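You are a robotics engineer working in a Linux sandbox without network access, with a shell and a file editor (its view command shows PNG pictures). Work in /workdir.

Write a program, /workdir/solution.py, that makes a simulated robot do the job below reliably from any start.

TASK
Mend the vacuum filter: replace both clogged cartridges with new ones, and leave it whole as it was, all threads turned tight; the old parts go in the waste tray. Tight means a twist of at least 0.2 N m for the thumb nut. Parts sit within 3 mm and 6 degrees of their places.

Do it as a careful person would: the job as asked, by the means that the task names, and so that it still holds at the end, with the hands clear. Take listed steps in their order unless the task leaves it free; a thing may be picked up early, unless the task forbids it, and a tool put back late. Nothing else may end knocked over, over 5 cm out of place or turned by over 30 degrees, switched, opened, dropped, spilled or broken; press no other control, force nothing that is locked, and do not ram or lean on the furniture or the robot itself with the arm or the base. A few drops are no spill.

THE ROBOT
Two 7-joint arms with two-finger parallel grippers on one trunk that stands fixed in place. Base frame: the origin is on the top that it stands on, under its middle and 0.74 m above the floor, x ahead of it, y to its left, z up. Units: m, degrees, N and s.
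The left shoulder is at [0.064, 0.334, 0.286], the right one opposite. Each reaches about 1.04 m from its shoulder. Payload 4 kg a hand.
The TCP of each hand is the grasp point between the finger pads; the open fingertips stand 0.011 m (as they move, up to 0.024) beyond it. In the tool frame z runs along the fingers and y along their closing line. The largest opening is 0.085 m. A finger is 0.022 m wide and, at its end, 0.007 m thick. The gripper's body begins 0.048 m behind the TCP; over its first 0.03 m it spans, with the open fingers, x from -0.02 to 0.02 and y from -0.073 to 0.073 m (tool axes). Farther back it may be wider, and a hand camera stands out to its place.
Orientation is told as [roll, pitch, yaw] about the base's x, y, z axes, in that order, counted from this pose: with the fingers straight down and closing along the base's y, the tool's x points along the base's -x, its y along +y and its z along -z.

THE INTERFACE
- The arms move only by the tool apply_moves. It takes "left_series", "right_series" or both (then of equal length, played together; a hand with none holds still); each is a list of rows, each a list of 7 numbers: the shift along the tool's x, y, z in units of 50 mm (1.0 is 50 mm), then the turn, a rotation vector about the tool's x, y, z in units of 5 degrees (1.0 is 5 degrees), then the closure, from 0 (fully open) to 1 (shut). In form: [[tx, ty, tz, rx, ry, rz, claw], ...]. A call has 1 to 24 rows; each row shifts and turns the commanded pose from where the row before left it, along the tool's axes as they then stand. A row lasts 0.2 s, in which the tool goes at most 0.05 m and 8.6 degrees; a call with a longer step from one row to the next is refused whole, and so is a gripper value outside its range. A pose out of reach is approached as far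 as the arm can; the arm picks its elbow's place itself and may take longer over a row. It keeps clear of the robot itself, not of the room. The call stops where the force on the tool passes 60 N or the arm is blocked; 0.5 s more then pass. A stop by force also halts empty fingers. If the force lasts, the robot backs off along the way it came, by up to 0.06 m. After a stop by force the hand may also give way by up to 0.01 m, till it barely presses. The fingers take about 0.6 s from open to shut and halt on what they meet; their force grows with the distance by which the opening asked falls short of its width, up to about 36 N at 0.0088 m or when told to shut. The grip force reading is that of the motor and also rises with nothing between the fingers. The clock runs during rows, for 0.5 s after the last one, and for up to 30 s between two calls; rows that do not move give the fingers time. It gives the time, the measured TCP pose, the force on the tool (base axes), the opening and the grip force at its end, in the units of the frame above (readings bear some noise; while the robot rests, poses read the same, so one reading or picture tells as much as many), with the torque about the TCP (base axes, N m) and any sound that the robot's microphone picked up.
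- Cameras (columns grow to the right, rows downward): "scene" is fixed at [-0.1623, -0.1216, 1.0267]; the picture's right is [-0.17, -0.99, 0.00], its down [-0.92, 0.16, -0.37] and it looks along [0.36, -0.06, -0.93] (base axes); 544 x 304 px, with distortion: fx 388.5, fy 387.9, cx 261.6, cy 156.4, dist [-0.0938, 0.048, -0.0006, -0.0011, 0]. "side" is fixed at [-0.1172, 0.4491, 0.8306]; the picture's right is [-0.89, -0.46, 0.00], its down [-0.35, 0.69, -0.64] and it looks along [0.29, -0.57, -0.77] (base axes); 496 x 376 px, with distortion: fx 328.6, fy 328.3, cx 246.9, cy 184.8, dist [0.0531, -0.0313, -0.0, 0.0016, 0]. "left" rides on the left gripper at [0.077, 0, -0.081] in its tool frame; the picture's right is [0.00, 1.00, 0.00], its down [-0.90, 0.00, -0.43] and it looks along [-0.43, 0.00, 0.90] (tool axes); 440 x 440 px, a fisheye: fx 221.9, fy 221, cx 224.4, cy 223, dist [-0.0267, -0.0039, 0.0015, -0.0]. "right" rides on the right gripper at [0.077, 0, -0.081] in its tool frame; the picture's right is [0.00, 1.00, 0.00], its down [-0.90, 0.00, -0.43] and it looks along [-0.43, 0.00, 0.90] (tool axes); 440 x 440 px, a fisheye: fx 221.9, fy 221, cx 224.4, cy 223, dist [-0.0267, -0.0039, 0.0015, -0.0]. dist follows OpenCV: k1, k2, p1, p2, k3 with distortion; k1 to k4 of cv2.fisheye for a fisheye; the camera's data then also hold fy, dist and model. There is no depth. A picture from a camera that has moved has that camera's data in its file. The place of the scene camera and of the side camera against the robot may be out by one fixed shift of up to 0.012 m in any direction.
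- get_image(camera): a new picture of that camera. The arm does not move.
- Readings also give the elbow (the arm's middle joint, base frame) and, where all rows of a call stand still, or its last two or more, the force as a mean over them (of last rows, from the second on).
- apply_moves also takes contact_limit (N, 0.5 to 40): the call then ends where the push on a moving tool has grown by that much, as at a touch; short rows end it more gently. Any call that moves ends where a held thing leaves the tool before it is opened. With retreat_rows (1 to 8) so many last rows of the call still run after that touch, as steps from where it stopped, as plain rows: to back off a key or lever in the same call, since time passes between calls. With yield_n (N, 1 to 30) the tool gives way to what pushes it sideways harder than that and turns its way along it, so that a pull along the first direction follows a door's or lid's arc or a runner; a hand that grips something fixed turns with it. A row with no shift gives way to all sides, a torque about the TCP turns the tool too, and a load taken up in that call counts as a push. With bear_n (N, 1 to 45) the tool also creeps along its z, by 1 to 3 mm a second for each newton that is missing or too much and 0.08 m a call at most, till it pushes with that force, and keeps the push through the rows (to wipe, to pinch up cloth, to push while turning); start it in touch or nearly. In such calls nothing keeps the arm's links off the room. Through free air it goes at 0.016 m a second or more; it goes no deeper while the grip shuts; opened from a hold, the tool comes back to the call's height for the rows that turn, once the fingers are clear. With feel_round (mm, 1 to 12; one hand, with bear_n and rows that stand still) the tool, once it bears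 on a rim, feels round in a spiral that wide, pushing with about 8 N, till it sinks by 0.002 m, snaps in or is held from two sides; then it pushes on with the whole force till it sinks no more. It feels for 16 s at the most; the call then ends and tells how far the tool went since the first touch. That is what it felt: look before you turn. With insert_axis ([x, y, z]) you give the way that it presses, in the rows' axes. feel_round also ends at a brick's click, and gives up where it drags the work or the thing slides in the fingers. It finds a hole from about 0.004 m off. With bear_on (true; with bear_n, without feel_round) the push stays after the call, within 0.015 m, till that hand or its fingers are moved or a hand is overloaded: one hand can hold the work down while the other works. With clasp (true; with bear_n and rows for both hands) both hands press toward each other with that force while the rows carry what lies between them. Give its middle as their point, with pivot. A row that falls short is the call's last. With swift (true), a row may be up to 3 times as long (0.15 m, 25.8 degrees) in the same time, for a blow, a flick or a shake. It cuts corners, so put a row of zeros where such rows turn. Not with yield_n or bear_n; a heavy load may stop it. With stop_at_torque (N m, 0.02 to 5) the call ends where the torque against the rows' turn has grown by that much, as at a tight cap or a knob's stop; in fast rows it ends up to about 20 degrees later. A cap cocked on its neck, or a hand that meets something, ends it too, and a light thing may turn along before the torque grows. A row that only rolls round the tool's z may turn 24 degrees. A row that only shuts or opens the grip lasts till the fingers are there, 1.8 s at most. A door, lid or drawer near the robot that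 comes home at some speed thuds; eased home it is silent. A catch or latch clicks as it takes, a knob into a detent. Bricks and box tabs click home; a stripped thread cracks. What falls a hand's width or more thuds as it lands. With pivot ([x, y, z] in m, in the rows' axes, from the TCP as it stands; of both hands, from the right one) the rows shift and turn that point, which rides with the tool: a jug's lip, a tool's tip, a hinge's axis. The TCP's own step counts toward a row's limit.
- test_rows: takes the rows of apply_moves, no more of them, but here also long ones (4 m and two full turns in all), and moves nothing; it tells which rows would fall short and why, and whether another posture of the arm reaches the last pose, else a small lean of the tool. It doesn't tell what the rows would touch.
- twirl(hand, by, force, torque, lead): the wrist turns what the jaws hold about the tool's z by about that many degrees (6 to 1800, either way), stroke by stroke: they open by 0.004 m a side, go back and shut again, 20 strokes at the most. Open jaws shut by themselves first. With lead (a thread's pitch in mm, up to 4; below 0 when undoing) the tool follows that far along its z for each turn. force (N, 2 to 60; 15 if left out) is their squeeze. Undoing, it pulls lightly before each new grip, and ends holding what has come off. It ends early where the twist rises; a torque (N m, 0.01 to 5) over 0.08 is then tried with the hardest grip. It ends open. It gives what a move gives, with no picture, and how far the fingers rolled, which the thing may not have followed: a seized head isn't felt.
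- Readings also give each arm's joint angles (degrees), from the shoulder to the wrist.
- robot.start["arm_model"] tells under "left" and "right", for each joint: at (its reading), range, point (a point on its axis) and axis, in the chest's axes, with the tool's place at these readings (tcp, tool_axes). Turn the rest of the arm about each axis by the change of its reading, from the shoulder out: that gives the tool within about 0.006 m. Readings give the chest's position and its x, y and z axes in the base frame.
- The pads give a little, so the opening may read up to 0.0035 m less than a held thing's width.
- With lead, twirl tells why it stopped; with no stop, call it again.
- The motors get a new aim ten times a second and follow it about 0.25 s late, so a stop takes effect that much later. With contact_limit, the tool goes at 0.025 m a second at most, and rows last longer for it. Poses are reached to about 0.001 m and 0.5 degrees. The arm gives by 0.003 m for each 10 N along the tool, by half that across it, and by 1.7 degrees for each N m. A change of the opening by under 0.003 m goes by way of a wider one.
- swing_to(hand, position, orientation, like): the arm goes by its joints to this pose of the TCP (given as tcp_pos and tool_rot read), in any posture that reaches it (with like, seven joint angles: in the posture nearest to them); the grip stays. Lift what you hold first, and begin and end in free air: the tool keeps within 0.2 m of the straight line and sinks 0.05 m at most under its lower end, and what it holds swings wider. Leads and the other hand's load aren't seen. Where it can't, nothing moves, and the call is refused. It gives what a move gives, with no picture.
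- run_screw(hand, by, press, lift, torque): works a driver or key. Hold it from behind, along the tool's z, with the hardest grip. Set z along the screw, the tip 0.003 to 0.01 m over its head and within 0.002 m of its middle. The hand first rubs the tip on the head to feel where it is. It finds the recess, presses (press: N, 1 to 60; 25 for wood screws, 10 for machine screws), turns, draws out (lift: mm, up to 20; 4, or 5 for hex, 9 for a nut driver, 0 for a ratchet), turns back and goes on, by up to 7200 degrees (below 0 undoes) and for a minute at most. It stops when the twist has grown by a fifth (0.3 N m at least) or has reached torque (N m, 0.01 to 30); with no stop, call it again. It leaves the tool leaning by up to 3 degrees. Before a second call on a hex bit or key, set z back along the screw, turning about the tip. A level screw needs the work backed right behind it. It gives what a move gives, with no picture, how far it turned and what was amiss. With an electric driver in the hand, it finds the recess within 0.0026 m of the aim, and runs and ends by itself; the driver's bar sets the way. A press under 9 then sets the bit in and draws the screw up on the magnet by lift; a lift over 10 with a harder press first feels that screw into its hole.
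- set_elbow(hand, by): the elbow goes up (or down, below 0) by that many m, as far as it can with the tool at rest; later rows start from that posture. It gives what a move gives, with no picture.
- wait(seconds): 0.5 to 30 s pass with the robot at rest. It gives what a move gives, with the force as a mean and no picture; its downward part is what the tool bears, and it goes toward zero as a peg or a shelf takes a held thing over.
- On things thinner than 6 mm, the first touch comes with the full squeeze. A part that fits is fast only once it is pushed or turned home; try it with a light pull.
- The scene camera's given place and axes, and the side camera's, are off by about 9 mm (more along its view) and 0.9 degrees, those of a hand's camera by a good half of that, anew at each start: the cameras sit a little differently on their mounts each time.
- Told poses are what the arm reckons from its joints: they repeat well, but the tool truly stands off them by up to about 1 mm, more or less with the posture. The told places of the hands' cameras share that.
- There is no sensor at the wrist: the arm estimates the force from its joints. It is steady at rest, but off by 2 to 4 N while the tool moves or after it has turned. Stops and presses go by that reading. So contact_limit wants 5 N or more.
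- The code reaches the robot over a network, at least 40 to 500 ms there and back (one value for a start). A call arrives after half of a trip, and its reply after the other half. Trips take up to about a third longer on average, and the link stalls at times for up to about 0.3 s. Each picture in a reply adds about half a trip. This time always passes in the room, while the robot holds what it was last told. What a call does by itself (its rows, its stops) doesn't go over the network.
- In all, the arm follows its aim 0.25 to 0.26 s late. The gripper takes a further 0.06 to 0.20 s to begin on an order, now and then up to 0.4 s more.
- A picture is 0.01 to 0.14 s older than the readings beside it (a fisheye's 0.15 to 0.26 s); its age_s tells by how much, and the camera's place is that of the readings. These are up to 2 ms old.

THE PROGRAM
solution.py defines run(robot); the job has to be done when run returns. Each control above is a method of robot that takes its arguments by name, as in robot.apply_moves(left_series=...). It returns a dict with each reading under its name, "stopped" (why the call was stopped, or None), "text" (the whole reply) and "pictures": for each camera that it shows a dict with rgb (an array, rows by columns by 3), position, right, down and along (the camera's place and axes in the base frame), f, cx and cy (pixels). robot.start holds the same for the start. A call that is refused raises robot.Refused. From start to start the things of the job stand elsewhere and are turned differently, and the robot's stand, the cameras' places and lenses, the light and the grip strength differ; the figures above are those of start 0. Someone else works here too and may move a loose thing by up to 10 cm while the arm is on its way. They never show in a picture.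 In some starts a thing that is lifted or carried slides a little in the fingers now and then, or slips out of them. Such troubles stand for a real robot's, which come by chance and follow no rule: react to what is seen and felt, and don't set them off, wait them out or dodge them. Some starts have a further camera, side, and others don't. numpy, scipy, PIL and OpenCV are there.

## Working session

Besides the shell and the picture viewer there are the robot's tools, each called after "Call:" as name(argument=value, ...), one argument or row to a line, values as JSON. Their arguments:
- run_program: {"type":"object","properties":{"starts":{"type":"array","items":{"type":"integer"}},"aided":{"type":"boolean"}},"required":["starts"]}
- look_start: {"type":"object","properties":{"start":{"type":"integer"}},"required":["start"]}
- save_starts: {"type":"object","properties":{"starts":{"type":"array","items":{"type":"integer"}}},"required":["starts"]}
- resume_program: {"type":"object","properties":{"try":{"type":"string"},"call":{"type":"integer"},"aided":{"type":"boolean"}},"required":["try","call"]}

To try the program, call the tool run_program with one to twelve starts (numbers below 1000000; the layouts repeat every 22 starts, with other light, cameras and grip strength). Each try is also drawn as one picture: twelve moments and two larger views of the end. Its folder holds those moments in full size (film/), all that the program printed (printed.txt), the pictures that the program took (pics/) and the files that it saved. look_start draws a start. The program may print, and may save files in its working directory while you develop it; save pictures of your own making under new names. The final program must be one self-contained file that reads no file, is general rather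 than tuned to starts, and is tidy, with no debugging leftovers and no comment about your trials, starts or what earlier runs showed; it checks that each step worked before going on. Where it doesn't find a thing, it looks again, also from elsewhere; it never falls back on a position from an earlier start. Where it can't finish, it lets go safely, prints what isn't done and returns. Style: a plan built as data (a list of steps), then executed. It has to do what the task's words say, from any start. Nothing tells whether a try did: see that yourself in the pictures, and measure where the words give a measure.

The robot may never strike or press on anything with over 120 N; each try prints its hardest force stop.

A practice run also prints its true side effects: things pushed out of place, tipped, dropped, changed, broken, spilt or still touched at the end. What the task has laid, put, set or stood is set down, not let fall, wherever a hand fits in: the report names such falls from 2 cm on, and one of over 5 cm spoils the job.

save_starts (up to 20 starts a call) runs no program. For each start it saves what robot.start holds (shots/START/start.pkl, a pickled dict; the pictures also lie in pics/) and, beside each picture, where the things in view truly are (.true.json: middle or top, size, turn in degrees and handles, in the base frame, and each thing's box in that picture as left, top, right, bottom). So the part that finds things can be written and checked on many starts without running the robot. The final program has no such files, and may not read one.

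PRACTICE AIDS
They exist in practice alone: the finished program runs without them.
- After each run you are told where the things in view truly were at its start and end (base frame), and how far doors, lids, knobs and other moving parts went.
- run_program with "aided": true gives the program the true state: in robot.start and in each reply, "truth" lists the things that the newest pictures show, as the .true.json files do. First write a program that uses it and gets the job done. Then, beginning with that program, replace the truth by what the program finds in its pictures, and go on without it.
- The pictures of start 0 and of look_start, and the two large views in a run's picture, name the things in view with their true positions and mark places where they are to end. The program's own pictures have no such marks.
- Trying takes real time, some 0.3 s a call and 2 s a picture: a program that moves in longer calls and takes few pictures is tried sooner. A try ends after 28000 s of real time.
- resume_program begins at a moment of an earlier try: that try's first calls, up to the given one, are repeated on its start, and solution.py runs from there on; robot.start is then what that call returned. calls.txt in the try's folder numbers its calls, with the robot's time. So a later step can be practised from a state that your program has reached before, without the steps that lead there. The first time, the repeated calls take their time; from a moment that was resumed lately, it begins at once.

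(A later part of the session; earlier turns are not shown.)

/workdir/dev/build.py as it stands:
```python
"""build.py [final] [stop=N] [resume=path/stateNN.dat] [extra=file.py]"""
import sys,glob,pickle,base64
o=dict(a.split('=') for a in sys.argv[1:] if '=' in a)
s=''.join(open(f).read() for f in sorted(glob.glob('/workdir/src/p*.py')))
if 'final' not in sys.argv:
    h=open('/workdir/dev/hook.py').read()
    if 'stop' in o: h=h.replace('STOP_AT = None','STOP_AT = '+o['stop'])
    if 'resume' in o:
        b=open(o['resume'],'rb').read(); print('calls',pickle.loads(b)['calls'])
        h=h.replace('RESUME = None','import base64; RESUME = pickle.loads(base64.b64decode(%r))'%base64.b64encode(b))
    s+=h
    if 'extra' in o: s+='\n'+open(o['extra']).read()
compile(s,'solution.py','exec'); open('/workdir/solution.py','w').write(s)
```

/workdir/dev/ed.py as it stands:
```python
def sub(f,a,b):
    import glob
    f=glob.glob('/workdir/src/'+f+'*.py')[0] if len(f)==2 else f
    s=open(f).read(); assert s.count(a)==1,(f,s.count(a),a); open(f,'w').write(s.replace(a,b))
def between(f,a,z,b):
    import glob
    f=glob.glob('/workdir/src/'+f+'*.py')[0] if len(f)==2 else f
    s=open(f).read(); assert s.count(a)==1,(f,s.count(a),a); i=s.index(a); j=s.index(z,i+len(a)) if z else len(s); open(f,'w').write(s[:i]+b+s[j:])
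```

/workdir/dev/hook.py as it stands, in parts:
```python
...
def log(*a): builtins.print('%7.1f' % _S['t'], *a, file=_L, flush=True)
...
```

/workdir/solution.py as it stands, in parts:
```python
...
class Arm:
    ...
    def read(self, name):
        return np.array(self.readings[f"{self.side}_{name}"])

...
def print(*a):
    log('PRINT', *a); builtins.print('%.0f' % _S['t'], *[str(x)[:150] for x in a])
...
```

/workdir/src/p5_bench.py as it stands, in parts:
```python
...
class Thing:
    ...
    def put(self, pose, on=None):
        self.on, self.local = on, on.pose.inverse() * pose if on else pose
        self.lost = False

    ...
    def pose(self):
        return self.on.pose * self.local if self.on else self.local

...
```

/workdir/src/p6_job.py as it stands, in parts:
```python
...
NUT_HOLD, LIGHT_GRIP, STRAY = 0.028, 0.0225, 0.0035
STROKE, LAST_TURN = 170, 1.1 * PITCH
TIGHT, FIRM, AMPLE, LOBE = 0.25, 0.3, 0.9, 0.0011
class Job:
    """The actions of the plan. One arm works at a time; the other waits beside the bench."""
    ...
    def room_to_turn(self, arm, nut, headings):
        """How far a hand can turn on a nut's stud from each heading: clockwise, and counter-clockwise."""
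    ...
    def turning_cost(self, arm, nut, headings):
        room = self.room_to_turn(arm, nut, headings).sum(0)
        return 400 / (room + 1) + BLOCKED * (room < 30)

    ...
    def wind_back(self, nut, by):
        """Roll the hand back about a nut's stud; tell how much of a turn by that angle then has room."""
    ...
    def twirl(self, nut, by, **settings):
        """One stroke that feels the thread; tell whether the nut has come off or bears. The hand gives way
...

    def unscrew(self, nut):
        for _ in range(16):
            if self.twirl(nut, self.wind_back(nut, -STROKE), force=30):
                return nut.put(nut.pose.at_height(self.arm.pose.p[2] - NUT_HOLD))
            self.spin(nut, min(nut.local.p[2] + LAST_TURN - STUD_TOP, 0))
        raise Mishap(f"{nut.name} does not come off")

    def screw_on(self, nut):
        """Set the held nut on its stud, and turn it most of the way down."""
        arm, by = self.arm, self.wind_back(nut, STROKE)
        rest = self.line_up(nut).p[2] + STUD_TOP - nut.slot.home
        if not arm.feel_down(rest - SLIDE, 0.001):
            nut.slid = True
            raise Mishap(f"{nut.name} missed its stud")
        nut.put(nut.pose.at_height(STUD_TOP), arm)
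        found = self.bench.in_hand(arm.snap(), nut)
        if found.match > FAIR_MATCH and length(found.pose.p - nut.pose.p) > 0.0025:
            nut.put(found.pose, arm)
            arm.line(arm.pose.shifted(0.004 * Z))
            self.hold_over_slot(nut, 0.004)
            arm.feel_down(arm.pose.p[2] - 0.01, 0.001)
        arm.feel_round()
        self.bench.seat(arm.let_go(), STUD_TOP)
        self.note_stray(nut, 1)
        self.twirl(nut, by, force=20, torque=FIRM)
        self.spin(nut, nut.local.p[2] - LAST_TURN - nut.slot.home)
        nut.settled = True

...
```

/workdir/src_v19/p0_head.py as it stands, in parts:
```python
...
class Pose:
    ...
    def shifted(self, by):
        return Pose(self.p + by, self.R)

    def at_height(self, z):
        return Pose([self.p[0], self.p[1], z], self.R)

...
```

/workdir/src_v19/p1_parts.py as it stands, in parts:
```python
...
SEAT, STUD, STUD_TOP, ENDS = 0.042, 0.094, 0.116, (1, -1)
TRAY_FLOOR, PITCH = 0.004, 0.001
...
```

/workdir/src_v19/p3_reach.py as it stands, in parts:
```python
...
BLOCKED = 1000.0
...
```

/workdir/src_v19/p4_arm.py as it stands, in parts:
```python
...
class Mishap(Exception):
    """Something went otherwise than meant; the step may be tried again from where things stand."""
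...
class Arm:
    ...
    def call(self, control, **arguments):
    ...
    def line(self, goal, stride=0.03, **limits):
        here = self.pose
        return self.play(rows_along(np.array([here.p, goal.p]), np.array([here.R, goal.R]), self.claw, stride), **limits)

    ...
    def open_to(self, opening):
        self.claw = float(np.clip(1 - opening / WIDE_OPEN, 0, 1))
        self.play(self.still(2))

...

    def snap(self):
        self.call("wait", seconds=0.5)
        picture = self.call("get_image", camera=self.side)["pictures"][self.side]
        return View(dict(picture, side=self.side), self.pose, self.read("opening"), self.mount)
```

```bash
cd /workdir/dev; python3 - <<'E'
from ed import *
between('p6','    def unscrew(','    def screw_on(','''    def tug(self, nut):
        """Pull lightly at a nut; tell whether it comes off, with none of the filter's weight on it."""
        arm = self.arm
        arm.open_to(LIGHT_GRIP)
        start, unladen = arm.pose, arm.weigh()
        for height in (0.005, 0.01):
            arm.line(start.shifted(height * Z), 0.002)
            if arm.weigh() - unladen > TUG:
                arm.line(start, 0.001)
                arm.open_to(nut.width + 0.014)
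                return False
        return True

    def unscrew(self, nut):
        """Turn a nut off its stud. After a short stroke the twirl does not try by itself whether it is off."""
        for _ in range(16):
            by = self.wind_back(nut, -STROKE)
            if self.twirl(nut, by, force=30) or (-by < SHORT_STROKE and nut.local.p[2] >= STUD_TOP and self.tug(nut)):
                return nut.put(nut.pose.at_height(self.arm.pose.p[2] - NUT_HOLD))
            self.spin(nut, min(nut.local.p[2] + LAST_TURN - STUD_TOP, 0))
        raise Mishap(f"{nut.name} does not come off")

''')
sub('p6','STROKE, LAST_TURN = 170, 1.1 * PITCH','STROKE, SHORT_STROKE, LAST_TURN, TUG = 170, 115, 1.1 * PITCH, 4.0')
sub('p6','400 / (room + 1)','900 / (room + 1)')
sub('p4','''    def snap(self):''','''    def weigh(self):
        return -self.call("wait", seconds=1.0)[f"{self.side}_force"][2]

    def snap(self):''')
E
cat > /tmp/x.py <<'E'
_sp=Job.spin
def spin(s,nut,d):
    if d<-.003:
        for i in range(2): log('TUG',s.tug(nut))
    _sp(s,nut,d)
    if d<-.003: log('TUG',s.tug(nut))
Job.spin=spin
Job.turning_cost=lambda s,arm,nut,h:(lambda room:400/(room+1)+BLOCKED*(room<30))(s.room_to_turn(arm,nut,h).sum(0))
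E
python3 build.py resume=../runs/035_start212/state09.dat stop=10 extra=/tmp/x.py
```

```text
calls 124
```

Call:
resume_program(
  try="035_start212",
  call=124,
  aided=true,
)

```text
start 212: the program ran to its end; ended at 675 s after 220 calls; force stops 0; side effects: none; picture: runs/036_start212/film.png
truly, at the start (base frame, m): filter manifold middle [0.183, 0.132, 0.058], turned -64.0 degrees; new cartridge middle [0.027, -0.101, 0.028], turned -114.0 degrees; filter bowl middle [0.165, 0.17, 0.064], turned -64.0 degrees; new cartridge middle [0.117, -0.235, 0.028], turned -109.0 degrees; filter bowl middle [0.202, 0.094, 0.064], turned -64.0 degrees; filter yoke middle [0.183, 0.132, 0.104], turned -64.0 degrees; thumb nut middle [0.142, 0.217, 0.119], turned -64.0 degrees; thumb nut middle [0.224, 0.047, 0.119], turned -64.0 degrees; clogged cartridge middle [0.165, 0.17, 0.063], turned -64.0 degrees; clogged cartridge middle [0.202, 0.094, 0.063], turned -64.0 degrees; waste tray top [0.21, 0.426, 0.004], turned -95.0 degrees; door lever middle [0.464, 0.861, 0.281], turned to -0.0 degrees (shut 0.0, open 40.0); leaflet middle [0.407, 0.235, 0.133], turned -88.0 degrees; waste tray middle [0.21, 0.426, 0.015], turned -95.0 degrees
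truly, at the end (base frame, m): filter manifold middle [0.184, 0.133, 0.058], turned -65.0 degrees; new cartridge middle [0.027, -0.101, 0.028], turned -114.0 degrees; filter bowl middle [0.165, 0.171, 0.064], turned -65.0 degrees; new cartridge middle [0.117, -0.235, 0.028], turned -109.0 degrees; filter bowl middle [0.201, 0.095, 0.064], turned -65.0 degrees; filter yoke middle [0.184, 0.133, 0.104], turned -65.0 degrees; thumb nut middle [0.052, 0.143, 0.009], turned -135.0 degrees; thumb nut middle [0.259, -0.049, 0.009], turned -127.0 degrees; clogged cartridge middle [0.165, 0.171, 0.063], turned -65.0 degrees; clogged cartridge middle [0.201, 0.095, 0.063], turned -65.0 degrees; waste tray top [0.21, 0.426, 0.004], turned -95.0 degrees; waste tray middle [0.21, 0.426, 0.015], turned -95.0 degrees; leaflet middle [0.407, 0.235, 0.133], turned -88.0 degrees
truly, parts that move: door lever turns from 0 (shut) to 40 (open) degrees: -0 at the start, -0 to -0 on the way, -0 at the end
```

```bash
cd /workdir/runs; grep -B1 "seconds=1.0\|TUG\|twirl" 036_start212/log.txt | grep -v "^--" | cut -c1-210 | head -70
```

```text
  329.7    #28 apply_moves right_series=1 rows [0.0, 0.0, -0.01, -0.0, -0.01, -0.0, 0.42] -> [0.143, 0.2165, 0.1386] [-0.1, -0.3, 111.6] [-1.9, 0.5, -1.8] [-0.13, -0.23, 0.04] 0.049  
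  337.0    #29 twirl hand=right by=-70.0 lead=-1.0 force=30 -> [0.1428, 0.2165, 0.1388] [-0.1, -0.3, -178.5] [-0.9, 0.1, -1.5] [0.17, -0.03, 0.14] 0.0407 ['fingers rolled: -70.0', 'strokes: 2'] 
  338.2    #30 apply_moves right_series=2 rows [0.0, 0.0, 0.0, 0.0, 0.0, 0.0, 0.74] -> [0.1428, 0.2164, 0.1389] [-0.1, -0.3, -178.5] [-1.1, -0.3, -1.4] [0.15, -0.03, 0.18] 0.027  
  339.8    #31 wait seconds=1.0 -> [0.1428, 0.2164, 0.1389] [-0.1, -0.3, -178.5] [-0.9, 0.1, -1.2] [0.1, -0.02, 0.19] 0.027  
  341.0    #32 apply_moves right_series=3 rows [-0.0, -0.0, -0.03, 0.0, 0.0, 0.0, 0.74] -> [0.1429, 0.2159, 0.1394] [-0.2, -0.4, -178.5] [-0.8, 1.8, -11.2] [0.12, 0.0, 0.16] 0.027  
  342.7    #33 wait seconds=1.0 -> [0.1431, 0.2158, 0.1398] [-0.1, -0.3, -178.6] [-0.6, -1.4, -12.6] [0.21, -0.05, 0.17] 0.027  
  346.0    #35 apply_moves right_series=2 rows [0.0, 0.0, 0.0, 0.0, 0.0, 0.0, 0.52] -> [0.143, 0.2165, 0.139] [0.0, -0.3, -178.5] [-1.5, 1.3, -0.1] [-0.06, -0.15, 0.13] 0.041  
  346.0 TUG False
  347.2    #36 apply_moves right_series=2 rows [0.0, 0.0, 0.0, 0.0, 0.0, 0.0, 0.74] -> [0.143, 0.2164, 0.1388] [0.0, -0.3, -178.5] [-1.4, 1.0, -0.2] [-0.02, -0.08, 0.09] 0.027  
  348.8    #37 wait seconds=1.0 -> [0.143, 0.2164, 0.1388] [0.0, -0.3, -178.5] [-1.5, 1.2, -0.4] [-0.05, -0.09, 0.11] 0.027  
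  350.0    #38 apply_moves right_series=3 rows [-0.0, 0.0, -0.03, 0.0, 0.0, 0.0, 0.74] -> [0.1432, 0.2152, 0.1414] [0.2, -0.3, -178.6] [-0.2, -1.7, -13.2] [0.07, -0.08, 0.04] 0.027  
  351.6    #39 wait seconds=1.0 -> [0.1431, 0.2152, 0.1414] [0.2, -0.3, -178.6] [-0.5, -1.7, -13.0] [0.05, -0.07, -0.01] 0.027  
  355.6    #41 apply_moves right_series=2 rows [0.0, 0.0, 0.0, 0.0, 0.0, 0.0, 0.52] -> [0.1432, 0.2169, 0.1393] [0.0, 0.1, -178.3] [-1.3, -0.3, -0.2] [0.12, -0.01, 0.06] 0.041  
  355.6 TUG False
  529.6    #168 apply_moves right_series=2 rows [0.0, 0.0, 0.0, 0.0, 0.0, 0.0, 0.74] -> [0.1452, 0.2176, 0.1429] [-0.2, 0.5, -178.2] [-0.3, 0.3, -0.4] [0.06, 0.04, 0.2] 0.0251  
  531.3    #169 wait seconds=1.0 -> [0.1452, 0.2176, 0.1429] [-0.2, 0.5, -178.2] [-0.4, 0.0, -0.3] [0.1, 0.05, 0.18] 0.0247  
  532.5    #170 apply_moves right_series=3 rows [0.0, -0.0, -0.03, 0.0, 0.0, 0.0, 0.74] -> [0.1427, 0.2164, 0.1428] [-0.1, 0.1, -178.2] [0.3, 2.4, -9.4] [0.13, 0.04, 0.09] 0.0247  
  534.1    #171 wait seconds=1.0 -> [0.143, 0.2158, 0.1438] [-0.1, 0.0, -178.2] [0.6, -1.8, -12.7] [0.11, 0.14, 0.01] 0.0247  
  537.4    #173 apply_moves right_series=2 rows [0.0, 0.0, 0.0, 0.0, 0.0, 0.0, 0.52] -> [0.1445, 0.218, 0.1431] [-0.1, 0.5, -178.2] [-0.3, -0.2, -0.4] [0.17, 0.02, 0.12] 0.0414  
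  537.4 TUG False
  542.5    #178 apply_moves right_series=1 rows [-0.0, 0.0, -0.01, 0.02, 0.01, 0.0, 0.52] -> [0.1433, 0.2166, 0.1422] [0.2, -0.1, 111.1] [-1.0, 0.2, -0.3] [-0.05, -0.04, 0.02] 0.0414  
  556.5    #179 twirl hand=right by=-70.42254960023473 lead=-1.0 force=30 -> [0.1436, 0.2179, 0.1438] [-0.2, 0.0, -179.7] [-1.1, -0.1, 0.1] [0.1, -0.09, 0.04] 0.0407 ['fingers rolled: -70.0', 'strokes: 2'] 
  560.7    #183 apply_moves right_series=1 rows [0.01, -0.01, -0.0, -0.02, 0.01, 0.01, 0.52] -> [0.1435, 0.2167, 0.1426] [0.3, -0.1, 111.5] [-1.1, 0.3, -0.4] [-0.1, -0.1, -0.03] 0.0407  
  575.1    #184 twirl hand=right by=-70.0 lead=-1.0 force=30 -> [0.1448, 0.2181, 0.1433] [0.3, -0.2, -179.6] [-0.7, -0.4, -0.7] [0.22, -0.06, 0.05] 0.0388 ['fingers rolled: -70.0', 'strokes: 2'] 
  579.2    #188 apply_moves right_series=1 rows [-0.0, 0.01, 0.0, 0.01, -0.02, 0.02, 0.54] -> [0.1433, 0.2176, 0.1428] [0.0, -0.4, 111.3] [-1.5, 0.9, -0.3] [-0.21, -0.01, 0.03] 0.0388  
  593.2    #189 twirl hand=right by=-70.0 lead=-1.0 force=30 -> [0.144, 0.218, 0.1434] [-0.1, -0.4, -179.8] [-0.3, 0.0, 0.4] [0.06, 0.16, 0.1] 0.0403 ['fingers rolled: -70.0', 'strokes: 2'] 
  595.7    #191 apply_moves right_series=1 rows [0.0, -0.0, -0.01, 0.0, 0.04, 0.0, 0.53] -> [0.1441, 0.218, 0.1439] [0.1, 0.1, 111.5] [-2.2, 0.4, -0.2] [-0.07, -0.34, -0.13] 0.0403  
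  610.2    #192 twirl hand=right by=-70.0 lead=-1.0 force=30 -> [0.1439, 0.218, 0.1439] [0.1, -0.1, -179.7] [-0.5, -0.2, 0.4] [0.03, 0.08, 0.02] 0.0391 ['fingers rolled: -70.0', 'strokes: 2'] 
  612.8    #194 apply_moves right_series=1 rows [0.0, -0.01, 0.01, 0.0, 0.04, 0.0, 0.54] -> [0.1443, 0.2177, 0.1438] [0.1, 0.2, 111.3] [-1.9, 0.7, -1.3] [-0.15, -0.16, -0.04] 0.0391  
  626.9    #195 twirl hand=right by=-70.0 lead=-1.0 force=30 -> [0.1442, 0.2176, 0.1443] [0.2, 0.2, -179.5] [0.2, 0.1, -1.1] [0.07, 0.23, 0.15] 0.0388 ['fingers rolled: -70.0', 'strokes: 2'] 
  631.0    #199 apply_moves right_series=1 rows [-0.0, 0.0, 0.0, 0.01, -0.01, -0.0, 0.54] -> [0.1445, 0.2177, 0.1439] [0.0, 0.1, 111.0] [-1.5, 0.1, -0.1] [-0.19, -0.17, 0.03] 0.0388  
  645.1    #200 twirl hand=right by=-70.0 lead=-1.0 force=30 -> [0.1437, 0.2179, 0.1438] [0.2, 0.4, 179.9] [-0.1, 0.7, -0.7] [0.03, 0.13, 0.13] 0.0407 ['fingers rolled: -70.0', 'strokes: 2'] 
  646.4    #201 apply_moves right_series=2 rows [0.0, 0.0, 0.0, 0.0, 0.0, 0.0, 0.74] -> [0.1438, 0.2178, 0.1438] [0.2, 0.4, 179.9] [-0.3, 0.6, -0.3] [0.0, 0.12, 0.14] 0.027  
  648.0    #202 wait seconds=1.0 -> [0.1438, 0.2178, 0.1438] [0.2, 0.4, 179.9] [-0.3, 0.4, -0.4] [0.03, 0.1, 0.13] 0.027  
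  649.2    #203 apply_moves right_series=3 rows [0.0, 0.0, -0.03, 0.0, 0.0, 0.0, 0.74] -> [0.1436, 0.2176, 0.149] [0.2, 0.4, 179.9] [0.2, 0.9, -1.3] [-0.01, 0.11, 0.19] 0.0258  
  650.8    #204 wait seconds=1.0 -> [0.1436, 0.2175, 0.1489] [0.2, 0.4, 179.9] [0.1, 1.2, -1.2] [-0.04, 0.08, 0.11] 0.0258  
  652.1    #205 apply_moves right_series=3 rows [0.0, -0.0, -0.03, 0.0, 0.0, 0.0, 0.74] -> [0.1446, 0.2174, 0.154] [0.2, 0.4, 179.9] [0.2, 1.1, -1.1] [-0.05, 0.23, -0.02] 0.0258  
  653.7    #206 wait seconds=1.0 -> [0.1445, 0.2174, 0.1538] [0.2, 0.4, 179.9] [0.0, 0.9, -1.3] [-0.03, 0.27, -0.04] 0.0258  
```

```bash
cd /workdir/dev; python3 - <<'E'
from ed import *
sub('p6','1.1 * PITCH, 4.0','1.1 * PITCH, 6.0')
E
cat > /tmp/x.py <<'E'
Job.turning_cost=lambda s,arm,nut,h:(lambda room:room/10+BLOCKED*(room<30))(s.room_to_turn(arm,nut,h).sum(0))
E
python3 build.py resume=../runs/035_start212/state09.dat extra=/tmp/x.py; awk '$1>1118 && $1<1170' ../runs/035_start211/log.txt | cut -c1-200 | grep -v "wait\|get_image" | head -50; awk '$1>825 && $1<890' ../runs/035_start218/log.txt | grep -v "#" | cut -c1-200 | head -30; grep "DETECT new" ../runs/035_start218/log.txt | grep True
```

```text
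calls 124
 1118.7    #603 apply_moves right_series=5 rows [-0.0, 0.0, 0.57, 0.0, -0.0, 0.01, 0.41] -> [0.4205, -0.1923, 0.0561] [-0.3, 0.0, -76.3] [-0.3, -1.4, -0.4] [0.28, -0.06, 0.12] 0.0496  
 1119.6    #604 apply_moves right_series=1 rows [0.0, -0.0, -0.01, -0.03, -0.0, -0.03, 0.41] -> [0.4201, -0.1923, 0.0575] [-0.2, 0.0, -76.3] [-0.9, 0.5, -1.3] [0.08, -0.15, 0.05] 0.0496  
 1120.6    #605 apply_moves right_series=1 rows [0.0, 0.0, 0.0, -0.02, -0.0, -0.03, 0.41] -> [0.42, -0.1923, 0.0572] [0.3, 0.1, -75.8] [-1.6, -0.7, -1.0] [0.31, -0.34, -0.01] 0.0496  
 1121.8   VIEW 57 right
 1121.8     measure yoke match 1.00 seen 1.00 d 0.5 at [ 0.42   -0.1917  0.006 ] tilt 0 ERR [-1.   1.3  0. ] yaw -0.0 ttilt 0
 1121.8     measure nut 1 match 0.84 seen 1.00 d 0.6 at [ 0.3226 -0.1269  0.009 ] tilt 0 ERR [-1.4  0.1  0. ] yaw 0.0 ttilt 0
 1121.8     measure yoke match 1.00 seen 1.00 d 0.5 at [ 0.42   -0.1917  0.006 ] tilt 0 ERR [-1.   1.3  0. ] yaw -0.0 ttilt 0
 1124.5    #608 apply_moves right_series=8 rows [-0.0, -0.0, 0.07, 0.0, 0.0, 0.0, 0.41] contact_limit=6.0 -> [0.4199, -0.1922, 0.0273] [0.2, 0.1, -75.8] [-0.4, 0.3, 1.8] [-0.14, -0.06, 0.04] 0.0496  
 1125.5    #609 apply_moves right_series=1 rows [0.0, 0.0, -0.0, 0.02, -0.01, 0.02, 0.41] -> [0.42, -0.1922, 0.0276] [0.3, 0.1, -75.8] [-0.3, 0.4, 1.3] [-0.17, -0.06, 0.08] 0.0496  
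 1126.4    #610 apply_moves right_series=1 rows [0.0, 0.0, 0.0, 0.03, -0.01, 0.02, 0.41] -> [0.4201, -0.1921, 0.0276] [-0.1, -0.4, -75.8] [0.6, 1.1, 1.7] [-0.19, 0.13, 0.01] 0.0496  
 1127.3    #611 apply_moves right_series=1 rows [0.0, -0.0, 0.0, -0.01, 0.04, 0.02, 0.41] -> [0.4201, -0.1921, 0.0275] [-0.2, 0.1, -76.3] [-0.2, 1.0, 1.1] [-0.24, -0.02, 0.01] 0.0496  
 1128.8    #612 apply_moves right_series=2 rows [0.0, 0.0, 0.0, 0.0, 0.0, 0.0, 1.0] -> [0.4199, -0.1922, 0.0274] [-0.3, 0.0, -76.3] [-0.6, 0.8, 3.5] [0.26, 0.29, 0.14] 0.028  
 1131.7    #613 apply_moves right_series=12 rows [0.0, -0.0, -0.29, 0.0, 0.0, 0.0, 1.0] -> [0.4187, -0.1924, 0.1624] [0.0, 0.0, -76.3] [0.0, 0.7, 0.4] [-0.15, 0.02, 0.02] 0.0 ['stopped in row 11 (righ
 1131.7 PRINT put the yoke back: yoke slipped out of the fingers
 1133.1    #614 apply_moves right_series=2 rows [0.0, 0.0, -0.38, 0.0, 0.0, 0.0, 1.0] -> [0.418, -0.1923, 0.1996] [0.0, 0.1, -76.3] [0.3, 1.1, -0.6] [-0.24, 0.12, -0.04] 0.0  
 1135.4    #615 swing_to hand=right position=[0.36452621396383755, -0.22768898374660015, 0.2697615187607155] orientation=[-4.328706169257526e-07, 0.050027406031380894, -105.0674151995182] like=[18.558
 1137.7    #616 swing_to hand=right position=[0.3110407148351578, -0.2629070482733446, 0.34] orientation=[0.0, 0.0, -135.0] like=[14.999999999999996, -6.7952402061805595, 0.0, 106.69703176465799, -3.1
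 1139.4    #617 apply_moves right_series=2 rows [0.0, 0.0, 0.0, 0.0, 0.0, 0.0, 0.0] -> [0.3111, -0.2629, 0.34] [0.0, 0.2, -135.0] [0.0, 0.5, -0.9] [-0.02, 0.0, 0.01] 0.0852  
 1140.6   VIEW 58 right
 1140.6     measure leaflet match 0.98 seen 0.29 d 2.2 at [0.4067 0.1725 0.1325] tilt 0
 1140.6     measure nut 1 match 1.00 seen 1.00 d 0.9 at [ 0.3236 -0.1277  0.009 ] tilt 0 ERR [-0.4 -0.7  0. ] yaw 0.0 ttilt 0
 1140.6     DETECT yoke True at [ 0.4198 -0.1926  0.0062] tilt 1 ERR [-0.2  0.4  0.2] yaw 0.7 ttilt 0
 1143.4    #620 apply_moves right_series=2 rows [0.0, 0.0, 0.0, 0.0, 0.0, 0.0, 0.41] -> [0.3111, -0.2629, 0.34] [0.0, 0.2, -135.0] [-0.4, 0.3, -0.6] [0.02, 0.02, 0.04] 0.0504  cpu 0.9
 1146.1    #621 swing_to hand=right position=[0.37941703112526864, -0.21847400308194462, 0.25154772536420816] orientation=[1.6797806175785747e-05, 0.07363965756559233, -97.40890943461123] like=[19.213
 1148.0    #622 swing_to hand=right position=[0.41982037000933753, -0.19261595124465605, 0.2] orientation=[0.0, 0.0, -76.32038043164377] like=[20.9199790241822, 17.41339625722403, 0.0, 107.00564426924
 1149.2   VIEW 59 right
 1149.2     measure leaflet match 0.95 seen 0.20 d 1.3 at [0.4082 0.1709 0.1325] tilt 0 ERR [ 0.2 -3.1 -0.5] yaw -0.4 ttilt 0
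 1149.2     measure yoke match 1.00 seen 1.00 d 1.2 at [ 0.4193 -0.1915  0.0062] tilt 1 ERR [-0.7  1.5  0.2] yaw 0.6 ttilt 0
 1149.2     measure nut 1 match 1.00 seen 1.00 d 0.5 at [ 0.3236 -0.1268  0.009 ] tilt 0 ERR [-0.4  0.2  0. ] yaw 0.0 ttilt 0
 1149.2     measure yoke match 1.00 seen 1.00 d 1.2 at [ 0.4193 -0.1915  0.0062] tilt 1 ERR [-0.7  1.5  0.2] yaw 0.6 ttilt 0
 1151.4    #625 apply_moves right_series=5 rows [0.0, -0.0, 0.57, 0.01, -0.0, -0.0, 0.41] -> [0.418, -0.1921, 0.0576] [-0.2, 0.1, -76.4] [-0.3, 0.3, 2.0] [-0.06, -0.04, 0.04] 0.0504  
 1152.3    #626 apply_moves right_series=1 rows [0.0, 0.01, -0.01, -0.02, -0.01, -0.0, 0.41] -> [0.4194, -0.1923, 0.058] [-0.1, 0.1, -76.4] [-0.4, 0.4, 0.3] [-0.18, -0.05, 0.0] 0.0504  
 1153.2    #627 apply_moves right_series=1 rows [0.01, 0.0, -0.0, -0.01, -0.01, -0.0, 0.41] -> [0.4193, -0.1925, 0.0587] [-0.1, 0.1, -76.4] [0.0, 0.3, 0.8] [-0.13, 0.05, 0.04] 0.0504  
 1154.1    #628 apply_moves right_series=1 rows [0.01, 0.0, 0.0, -0.01, -0.01, -0.0, 0.41] -> [0.4189, -0.1916, 0.0588] [0.0, -0.4, -76.4] [0.2, -0.1, 0.5] [-0.08, -0.04, 0.03] 0.0504  
 1155.4   VIEW 60 right
 1155.4     measure yoke match 1.00 seen 1.00 d 0.6 at [ 0.4188 -0.1916  0.0062] tilt 1 ERR [-1.2  1.4  0.2] yaw 0.6 ttilt 0
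 1155.4     measure nut 1 match 0.87 seen 1.00 d 0.8 at [ 0.3224 -0.127   0.009 ] tilt 0 ERR [-1.6  0.   0. ] yaw 0.0 ttilt 0
 1155.4     measure yoke match 1.00 seen 1.00 d 0.6 at [ 0.4188 -0.1916  0.0062] tilt 1 ERR [-1.2  1.4  0.2] yaw 0.6 ttilt 0
 1155.4     DETECT yoke True at [ 0.4189 -0.1921  0.0069] tilt 0 ERR [-1.1  0.9  0.9] yaw 0.6 ttilt 0
 1157.8    #631 apply_moves right_series=1 rows [-0.02, -0.0, 0.01, 0.04, 0.21, -0.01, 0.41] -> [0.4194, -0.1922, 0.0579] [-0.2, 0.8, -76.3] [-1.0, 1.4, -0.4] [-0.26, -0.27, -0.04] 0.0504  cpu 1.1
 1158.7    #632 apply_moves right_series=1 rows [0.0, -0.0, -0.0, 0.0, -0.02, 0.01, 0.41] -> [0.4193, -0.1921, 0.0577] [-0.2, 0.9, -76.3] [-0.4, 2.4, -0.5] [-0.41, -0.08, -0.05] 0.0504  
 1159.6    #633 apply_moves right_series=1 rows [-0.0, -0.0, -0.01, 0.0, -0.03, 0.01, 0.41] -> [0.4193, -0.192, 0.0578] [-0.2, 0.9, -76.3] [0.2, 2.6, -0.5] [-0.46, 0.03, -0.03] 0.0504  
 1160.5    #634 apply_moves right_series=1 rows [-0.0, -0.0, -0.01, 0.0, -0.03, 0.01, 0.41] -> [0.4192, -0.1922, 0.0589] [-0.1, 0.4, -76.3] [1.2, 0.1, 1.4] [-0.03, 0.25, -0.1] 0.0504  
 1162.9    #635 apply_moves right_series=8 rows [-0.0, 0.0, 0.08, 0.0, 0.0, 0.0, 0.41] contact_limit=6.0 -> [0.4186, -0.1924, 0.0282] [-0.1, 0.4, -76.3] [-2.2, 1.1, -0.2] [-0.15, -0.3, 0.1] 0.0504  
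 1164.2    #636 apply_moves right_series=2 rows [0.0, 0.0, 0.0, 0.0, 0.0, 0.0, 1.0] -> [0.4183, -0.1925, 0.0283] [-0.2, 0.3, -76.3] [-0.2, 1.5, 0.0] [-0.27, 0.0, 0.19] 0.028  
 1166.2    #637 apply_moves right_series=12 rows [0.0, -0.0, -0.29, 0.0, 0.0, 0.0, 1.0] -> [0.42, -0.1922, 0.1054] [0.0, 0.4, -76.4] [-0.8, 0.1, -1.0] [-0.01, -0.17, 0.1] 0.0 ['stopped in row 7 (right
 1166.2 PRINT put the yoke back: yoke slipped out of the fingers
 1168.0    #638 apply_moves right_series=4 rows [0.0, 0.0, -0.47, 0.0, 0.0, 0.0, 1.0] -> [0.4191, -0.1919, 0.1994] [0.0, 0.4, -76.3] [-3.2, 0.2, -0.9] [-0.07, -0.49, 0.05] 0.0  
  826.7   VIEW 39 right
  826.7     measure old cartridge 2 match 0.97 seen 1.00 d 0.5 at [0.141  0.2036 0.032 ] tilt 0 ERR [-1.  -0.4  0. ] yaw 0.0 ttilt 0
  826.7 STEP 15 fit the first new cartridge calls 438
  844.2   VIEW 40 right
  844.2     measure leaflet match 0.67 seen 0.25 d 3.7 at [ 0.327  -0.1712  0.1325] tilt 0 ERR [ 3.  -1.2 -0.5] yaw 0.0 ttilt 0
  844.2     measure new cartridge 1 match 0.91 seen 1.00 d 2.2 at [-0.0638 -0.3021  0.028 ] tilt 0 ERR [ 0.2  0.9 -0. ] yaw 0.0 ttilt 0
  844.2     measure new cartridge 2 match 0.84 seen 1.00 d 5.1 at [-0.0554 -0.2187  0.028 ] tilt 0 ERR [ 0.6  0.3 -0. ] yaw 0.0 ttilt 0
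  844.2     measure new cartridge 1 match 0.91 seen 1.00 d 2.2 at [-0.0638 -0.3021  0.028 ] tilt 0 ERR [ 0.2  0.9 -0. ] yaw 0.0 ttilt 0
  849.8   VIEW 41 right
  849.8     measure leaflet match 0.73 seen 0.15 d 7.7 at [ 0.3305 -0.1732  0.1325] tilt 0 ERR [ 6.5 -3.2 -0.5] yaw 0.0 ttilt 0
  849.8     measure new cartridge 1 match 0.00 seen 0.90 d 0.0 at [-0.0638 -0.3021  0.028 ] tilt 0 ERR [ -7.8 -83.1  -0. ] yaw 0.0 ttilt 0
  849.8     DETECT new cartridge 1 False 
  849.8     measure new cartridge 2 match 0.68 seen 1.00 d 5.1 at [-0.0552 -0.219   0.028 ] tilt 0 ERR [ 0.8 -0.  -0. ] yaw 0.0 ttilt 0
  849.8     measure new cartridge 1 match 0.00 seen 0.90 d 0.0 at [-0.0638 -0.3021  0.028 ] tilt 0 ERR [ -7.8 -83.1  -0. ] yaw 0.0 ttilt 0
  849.8     DETECT new cartridge 1 False 
  849.8     DETECT new cartridge 1 False 
  849.8 PRINT fit the first new cartridge: new cartridge 1 is not where it was
  863.8   VIEW 42 right
  863.8     measure manifold match 0.99 seen 0.93 d 0.8 at [ 0.1453 -0.0924  0.058 ] tilt 0 ERR [-0.7 -0.4 -0. ] yaw 0.3 ttilt 0
  863.8     measure leaflet match 0.79 seen 0.71 d 2.3 at [ 0.3229 -0.1708  0.1325] tilt 0 ERR [-1.1 -0.8 -0.5] yaw 0.0 ttilt 0
  863.8     measure tray match 0.77 seen 0.82 d 2.8 at [0.1244 0.1627 0.015 ] tilt 0 ERR [-1.6 -2.3  0. ] yaw 0.4 ttilt 0
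  863.8     measure nut 1 match 0.99 seen 1.00 d 0.9 at [ 0.051  -0.1284  0.009 ] tilt 0 ERR [-0.  -0.4 -0. ] yaw 0.0 ttilt 0
  863.8     measure new cartridge 2 match 1.00 seen 1.00 d 4.3 at [-0.056  -0.2192  0.028 ] tilt 0 ERR [-0.  -0.2 -0. ] yaw 0.0 ttilt 0
  863.8     DETECT new cartridge 1 True at [ 0.0012 -0.2362  0.028 ] tilt 0 ERR [ 0.2 -0.2  0. ] yaw 0.0 ttilt 0
   92.9     DETECT new cartridge 1 True at [-0.0616 -0.3015  0.028 ] tilt 0 ERR [ 2.4  1.5 -0. ] yaw 0.0 ttilt 0
  150.6     DETECT new cartridge 2 True at [-0.0592 -0.2221  0.028 ] tilt 0 ERR [-3.2 -3.1 -0. ] yaw 0.0 ttilt 0
  863.8     DETECT new cartridge 1 True at [ 0.0012 -0.2362  0.028 ] tilt 0 ERR [ 0.2 -0.2  0. ] yaw 0.0 ttilt 0
```

Call:
resume_program(
  try="035_start212",
  call=124,
  aided=true,
)

```text
start 212: the program ran to its end; ended at 2481 s after 1416 calls; force stops 0; side effects: none; picture: runs/037_start212/film.png
truly, at the start (base frame, m): filter manifold middle [0.183, 0.132, 0.058], turned -64.0 degrees; new cartridge middle [0.027, -0.101, 0.028], turned -114.0 degrees; filter bowl middle [0.165, 0.17, 0.064], turned -64.0 degrees; new cartridge middle [0.117, -0.235, 0.028], turned -109.0 degrees; filter bowl middle [0.202, 0.094, 0.064], turned -64.0 degrees; filter yoke middle [0.183, 0.132, 0.104], turned -64.0 degrees; thumb nut middle [0.142, 0.217, 0.119], turned -64.0 degrees; thumb nut middle [0.224, 0.047, 0.119], turned -64.0 degrees; clogged cartridge middle [0.165, 0.17, 0.063], turned -64.0 degrees; clogged cartridge middle [0.202, 0.094, 0.063], turned -64.0 degrees; waste tray top [0.21, 0.426, 0.004], turned -95.0 degrees; door lever middle [0.464, 0.861, 0.281], turned to -0.0 degrees (shut 0.0, open 40.0); leaflet middle [0.407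, 0.235, 0.133], turned -88.0 degrees; waste tray middle [0.21, 0.426, 0.015], turned -95.0 degrees
truly, at the end (base frame, m): filter manifold middle [0.185, 0.132, 0.058], turned -61.0 degrees; new cartridge middle [0.206, 0.096, 0.063], turned -109.0 degrees; filter bowl middle [0.165, 0.169, 0.064], turned 142.0 degrees; new cartridge middle [0.165, 0.169, 0.063], turned -91.0 degrees; filter bowl middle [0.206, 0.095, 0.064], turned -21.0 degrees; filter yoke middle [0.185, 0.132, 0.104], turned -61.0 degrees; thumb nut middle [0.139, 0.214, 0.119], turned 174.0 degrees; thumb nut middle [0.231, 0.05, 0.119], turned 13.0 degrees; clogged cartridge middle [0.213, 0.467, 0.032], turned -94.0 degrees; clogged cartridge middle [0.207, 0.384, 0.032], turned 86.0 degrees; waste tray top [0.21, 0.426, 0.004], turned -95.0 degrees; leaflet middle [0.407, 0.235, 0.133], turned -88.0 degrees
truly, parts that move: door lever turns from 0 (shut) to 40 (open) degrees: -0 at the start, -0 to -0 on the way, -0 at the end; brown mailer left inner wall turns from 90 (shut) to 0 (open) degrees: 0 at the start, 0 to 0 on the way, 0 at the end; brown mailer left wall top turns from 90 (shut) to 0 (open) degrees: -0 at the start, -0 to -0 on the way, -0 at the end; brown mailer left outer wall turns from 90 (shut) to 0 (open) degrees: -0 at the start, -0 to -0 on the way, -0 at the end; brown mailer left back ear turns from 90 (shut) to 0 (open) degrees: 0 at the start, 0 to 0 on the way, 0 at the end; brown mailer left front ear turns from 90 (shut) to 0 (open) degrees: -0 at the start, -0 to -0 on the way, -0 at the end; brown mailer left lid wing turns from 90 (shut) to 0 (open) degrees: 0 at the start, 0 to 0 on the way, 0 at the end
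678 unscrew the second thumb nut: there is no room to turn nut 2
958 lift off the second bowl: bowl 2 slipped out of the fingers
1515 put the first bowl back: bowl 1 slipped out of the fingers
2381 nut 2 is tight: 0.53 N m
2467 nut 1 is tight: 0.68 N m
2480 The filter is mended. [] 80 views
```

```bash
cd /workdir; python3 dev/build.py final; cp -r src src_v20; cp solution.py final_v3.py; python3 -m pyflakes solution.py 2>&1 | head; awk 'length>140{print FILENAME": "FNR": "length}' solution.py; python3 - <<'E'
import ast,re,collections,builtins
s=open('/workdir/solution.py').read(); t=ast.parse(s)
words=collections.Counter(re.findall(r'\w+',s))
names={n.name for n in ast.walk(t) if isinstance(n,(ast.FunctionDef,ast.ClassDef))}|{n.id for n in ast.walk(t) if isinstance(n,ast.Name) and isinstance(n.ctx,ast.Store)}|{n.attr for n in ast.walk(t) if isinstance(n,ast.Attribute) and isinstance(n.ctx,ast.Store)}
print('once',[n for n in names if words[n]<2])
import symtable
g={}; exec(compile(s,'s','exec'),g)
def walk(st):
    for sy in st.get_symbols():
        if sy.is_global() and sy.is_referenced() and sy.get_name() not in g and not hasattr(builtins,sy.get_name()): print('undef',st.get_name(),sy.get_name())
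    for c in st.get_children(): walk(c)
walk(symtable.symtable(s,'s','exec'))
for f in ast.walk(t):
    if isinstance(f,ast.FunctionDef):
        L={n.id for n in ast.walk(f) if isinstance(n,ast.Name) and isinstance(n.ctx,ast.Load)}
        S={n.id for n in ast.walk(f) if isinstance(n,ast.Name) and isinstance(n.ctx,ast.Store)}|{a.arg for a in f.args.args}
        if S-L-{'_','self'}: print('unused',f.name,S-L-{'_','self'})
E
sed -n 1,30p solution.py; grep -n "open(\|pickle\|truth" solution.py
```

```text
python3.13: No module named pyflakes
once ['__call__', '__mul__']
undef top end
undef top x
undef top edge
undef top name
undef top kind
undef top slots
undef top n
undef top slot
undef top self
"""Mend the vacuum filter: renew both cartridges and leave the filter whole and tight.

The hand cameras find each thing by fitting its outline; a small model of the arms and the
bench picks the hand and its way; PLAN, near the end, lists the steps that run() executes.
Lengths are in m and angles in degrees, in the robot's base frame, unless a name says otherwise.
"""
import copy
import itertools
from collections import namedtuple

import cv2
import numpy as np
from scipy.spatial.transform import Rotation

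# ---------------------------------------------------------------- geometry

X, Y, Z = np.eye(3)
FINGERS_DOWN = np.diag([-1.0, 1.0, -1.0])


def unit(v):
    return v / (np.linalg.norm(v, axis=-1, keepdims=True) + 1e-12)


def length(v):
    return np.linalg.norm(v, axis=-1)


def wrap(angle, period=360.0):
    return (angle + period / 2) % period - period / 2
```

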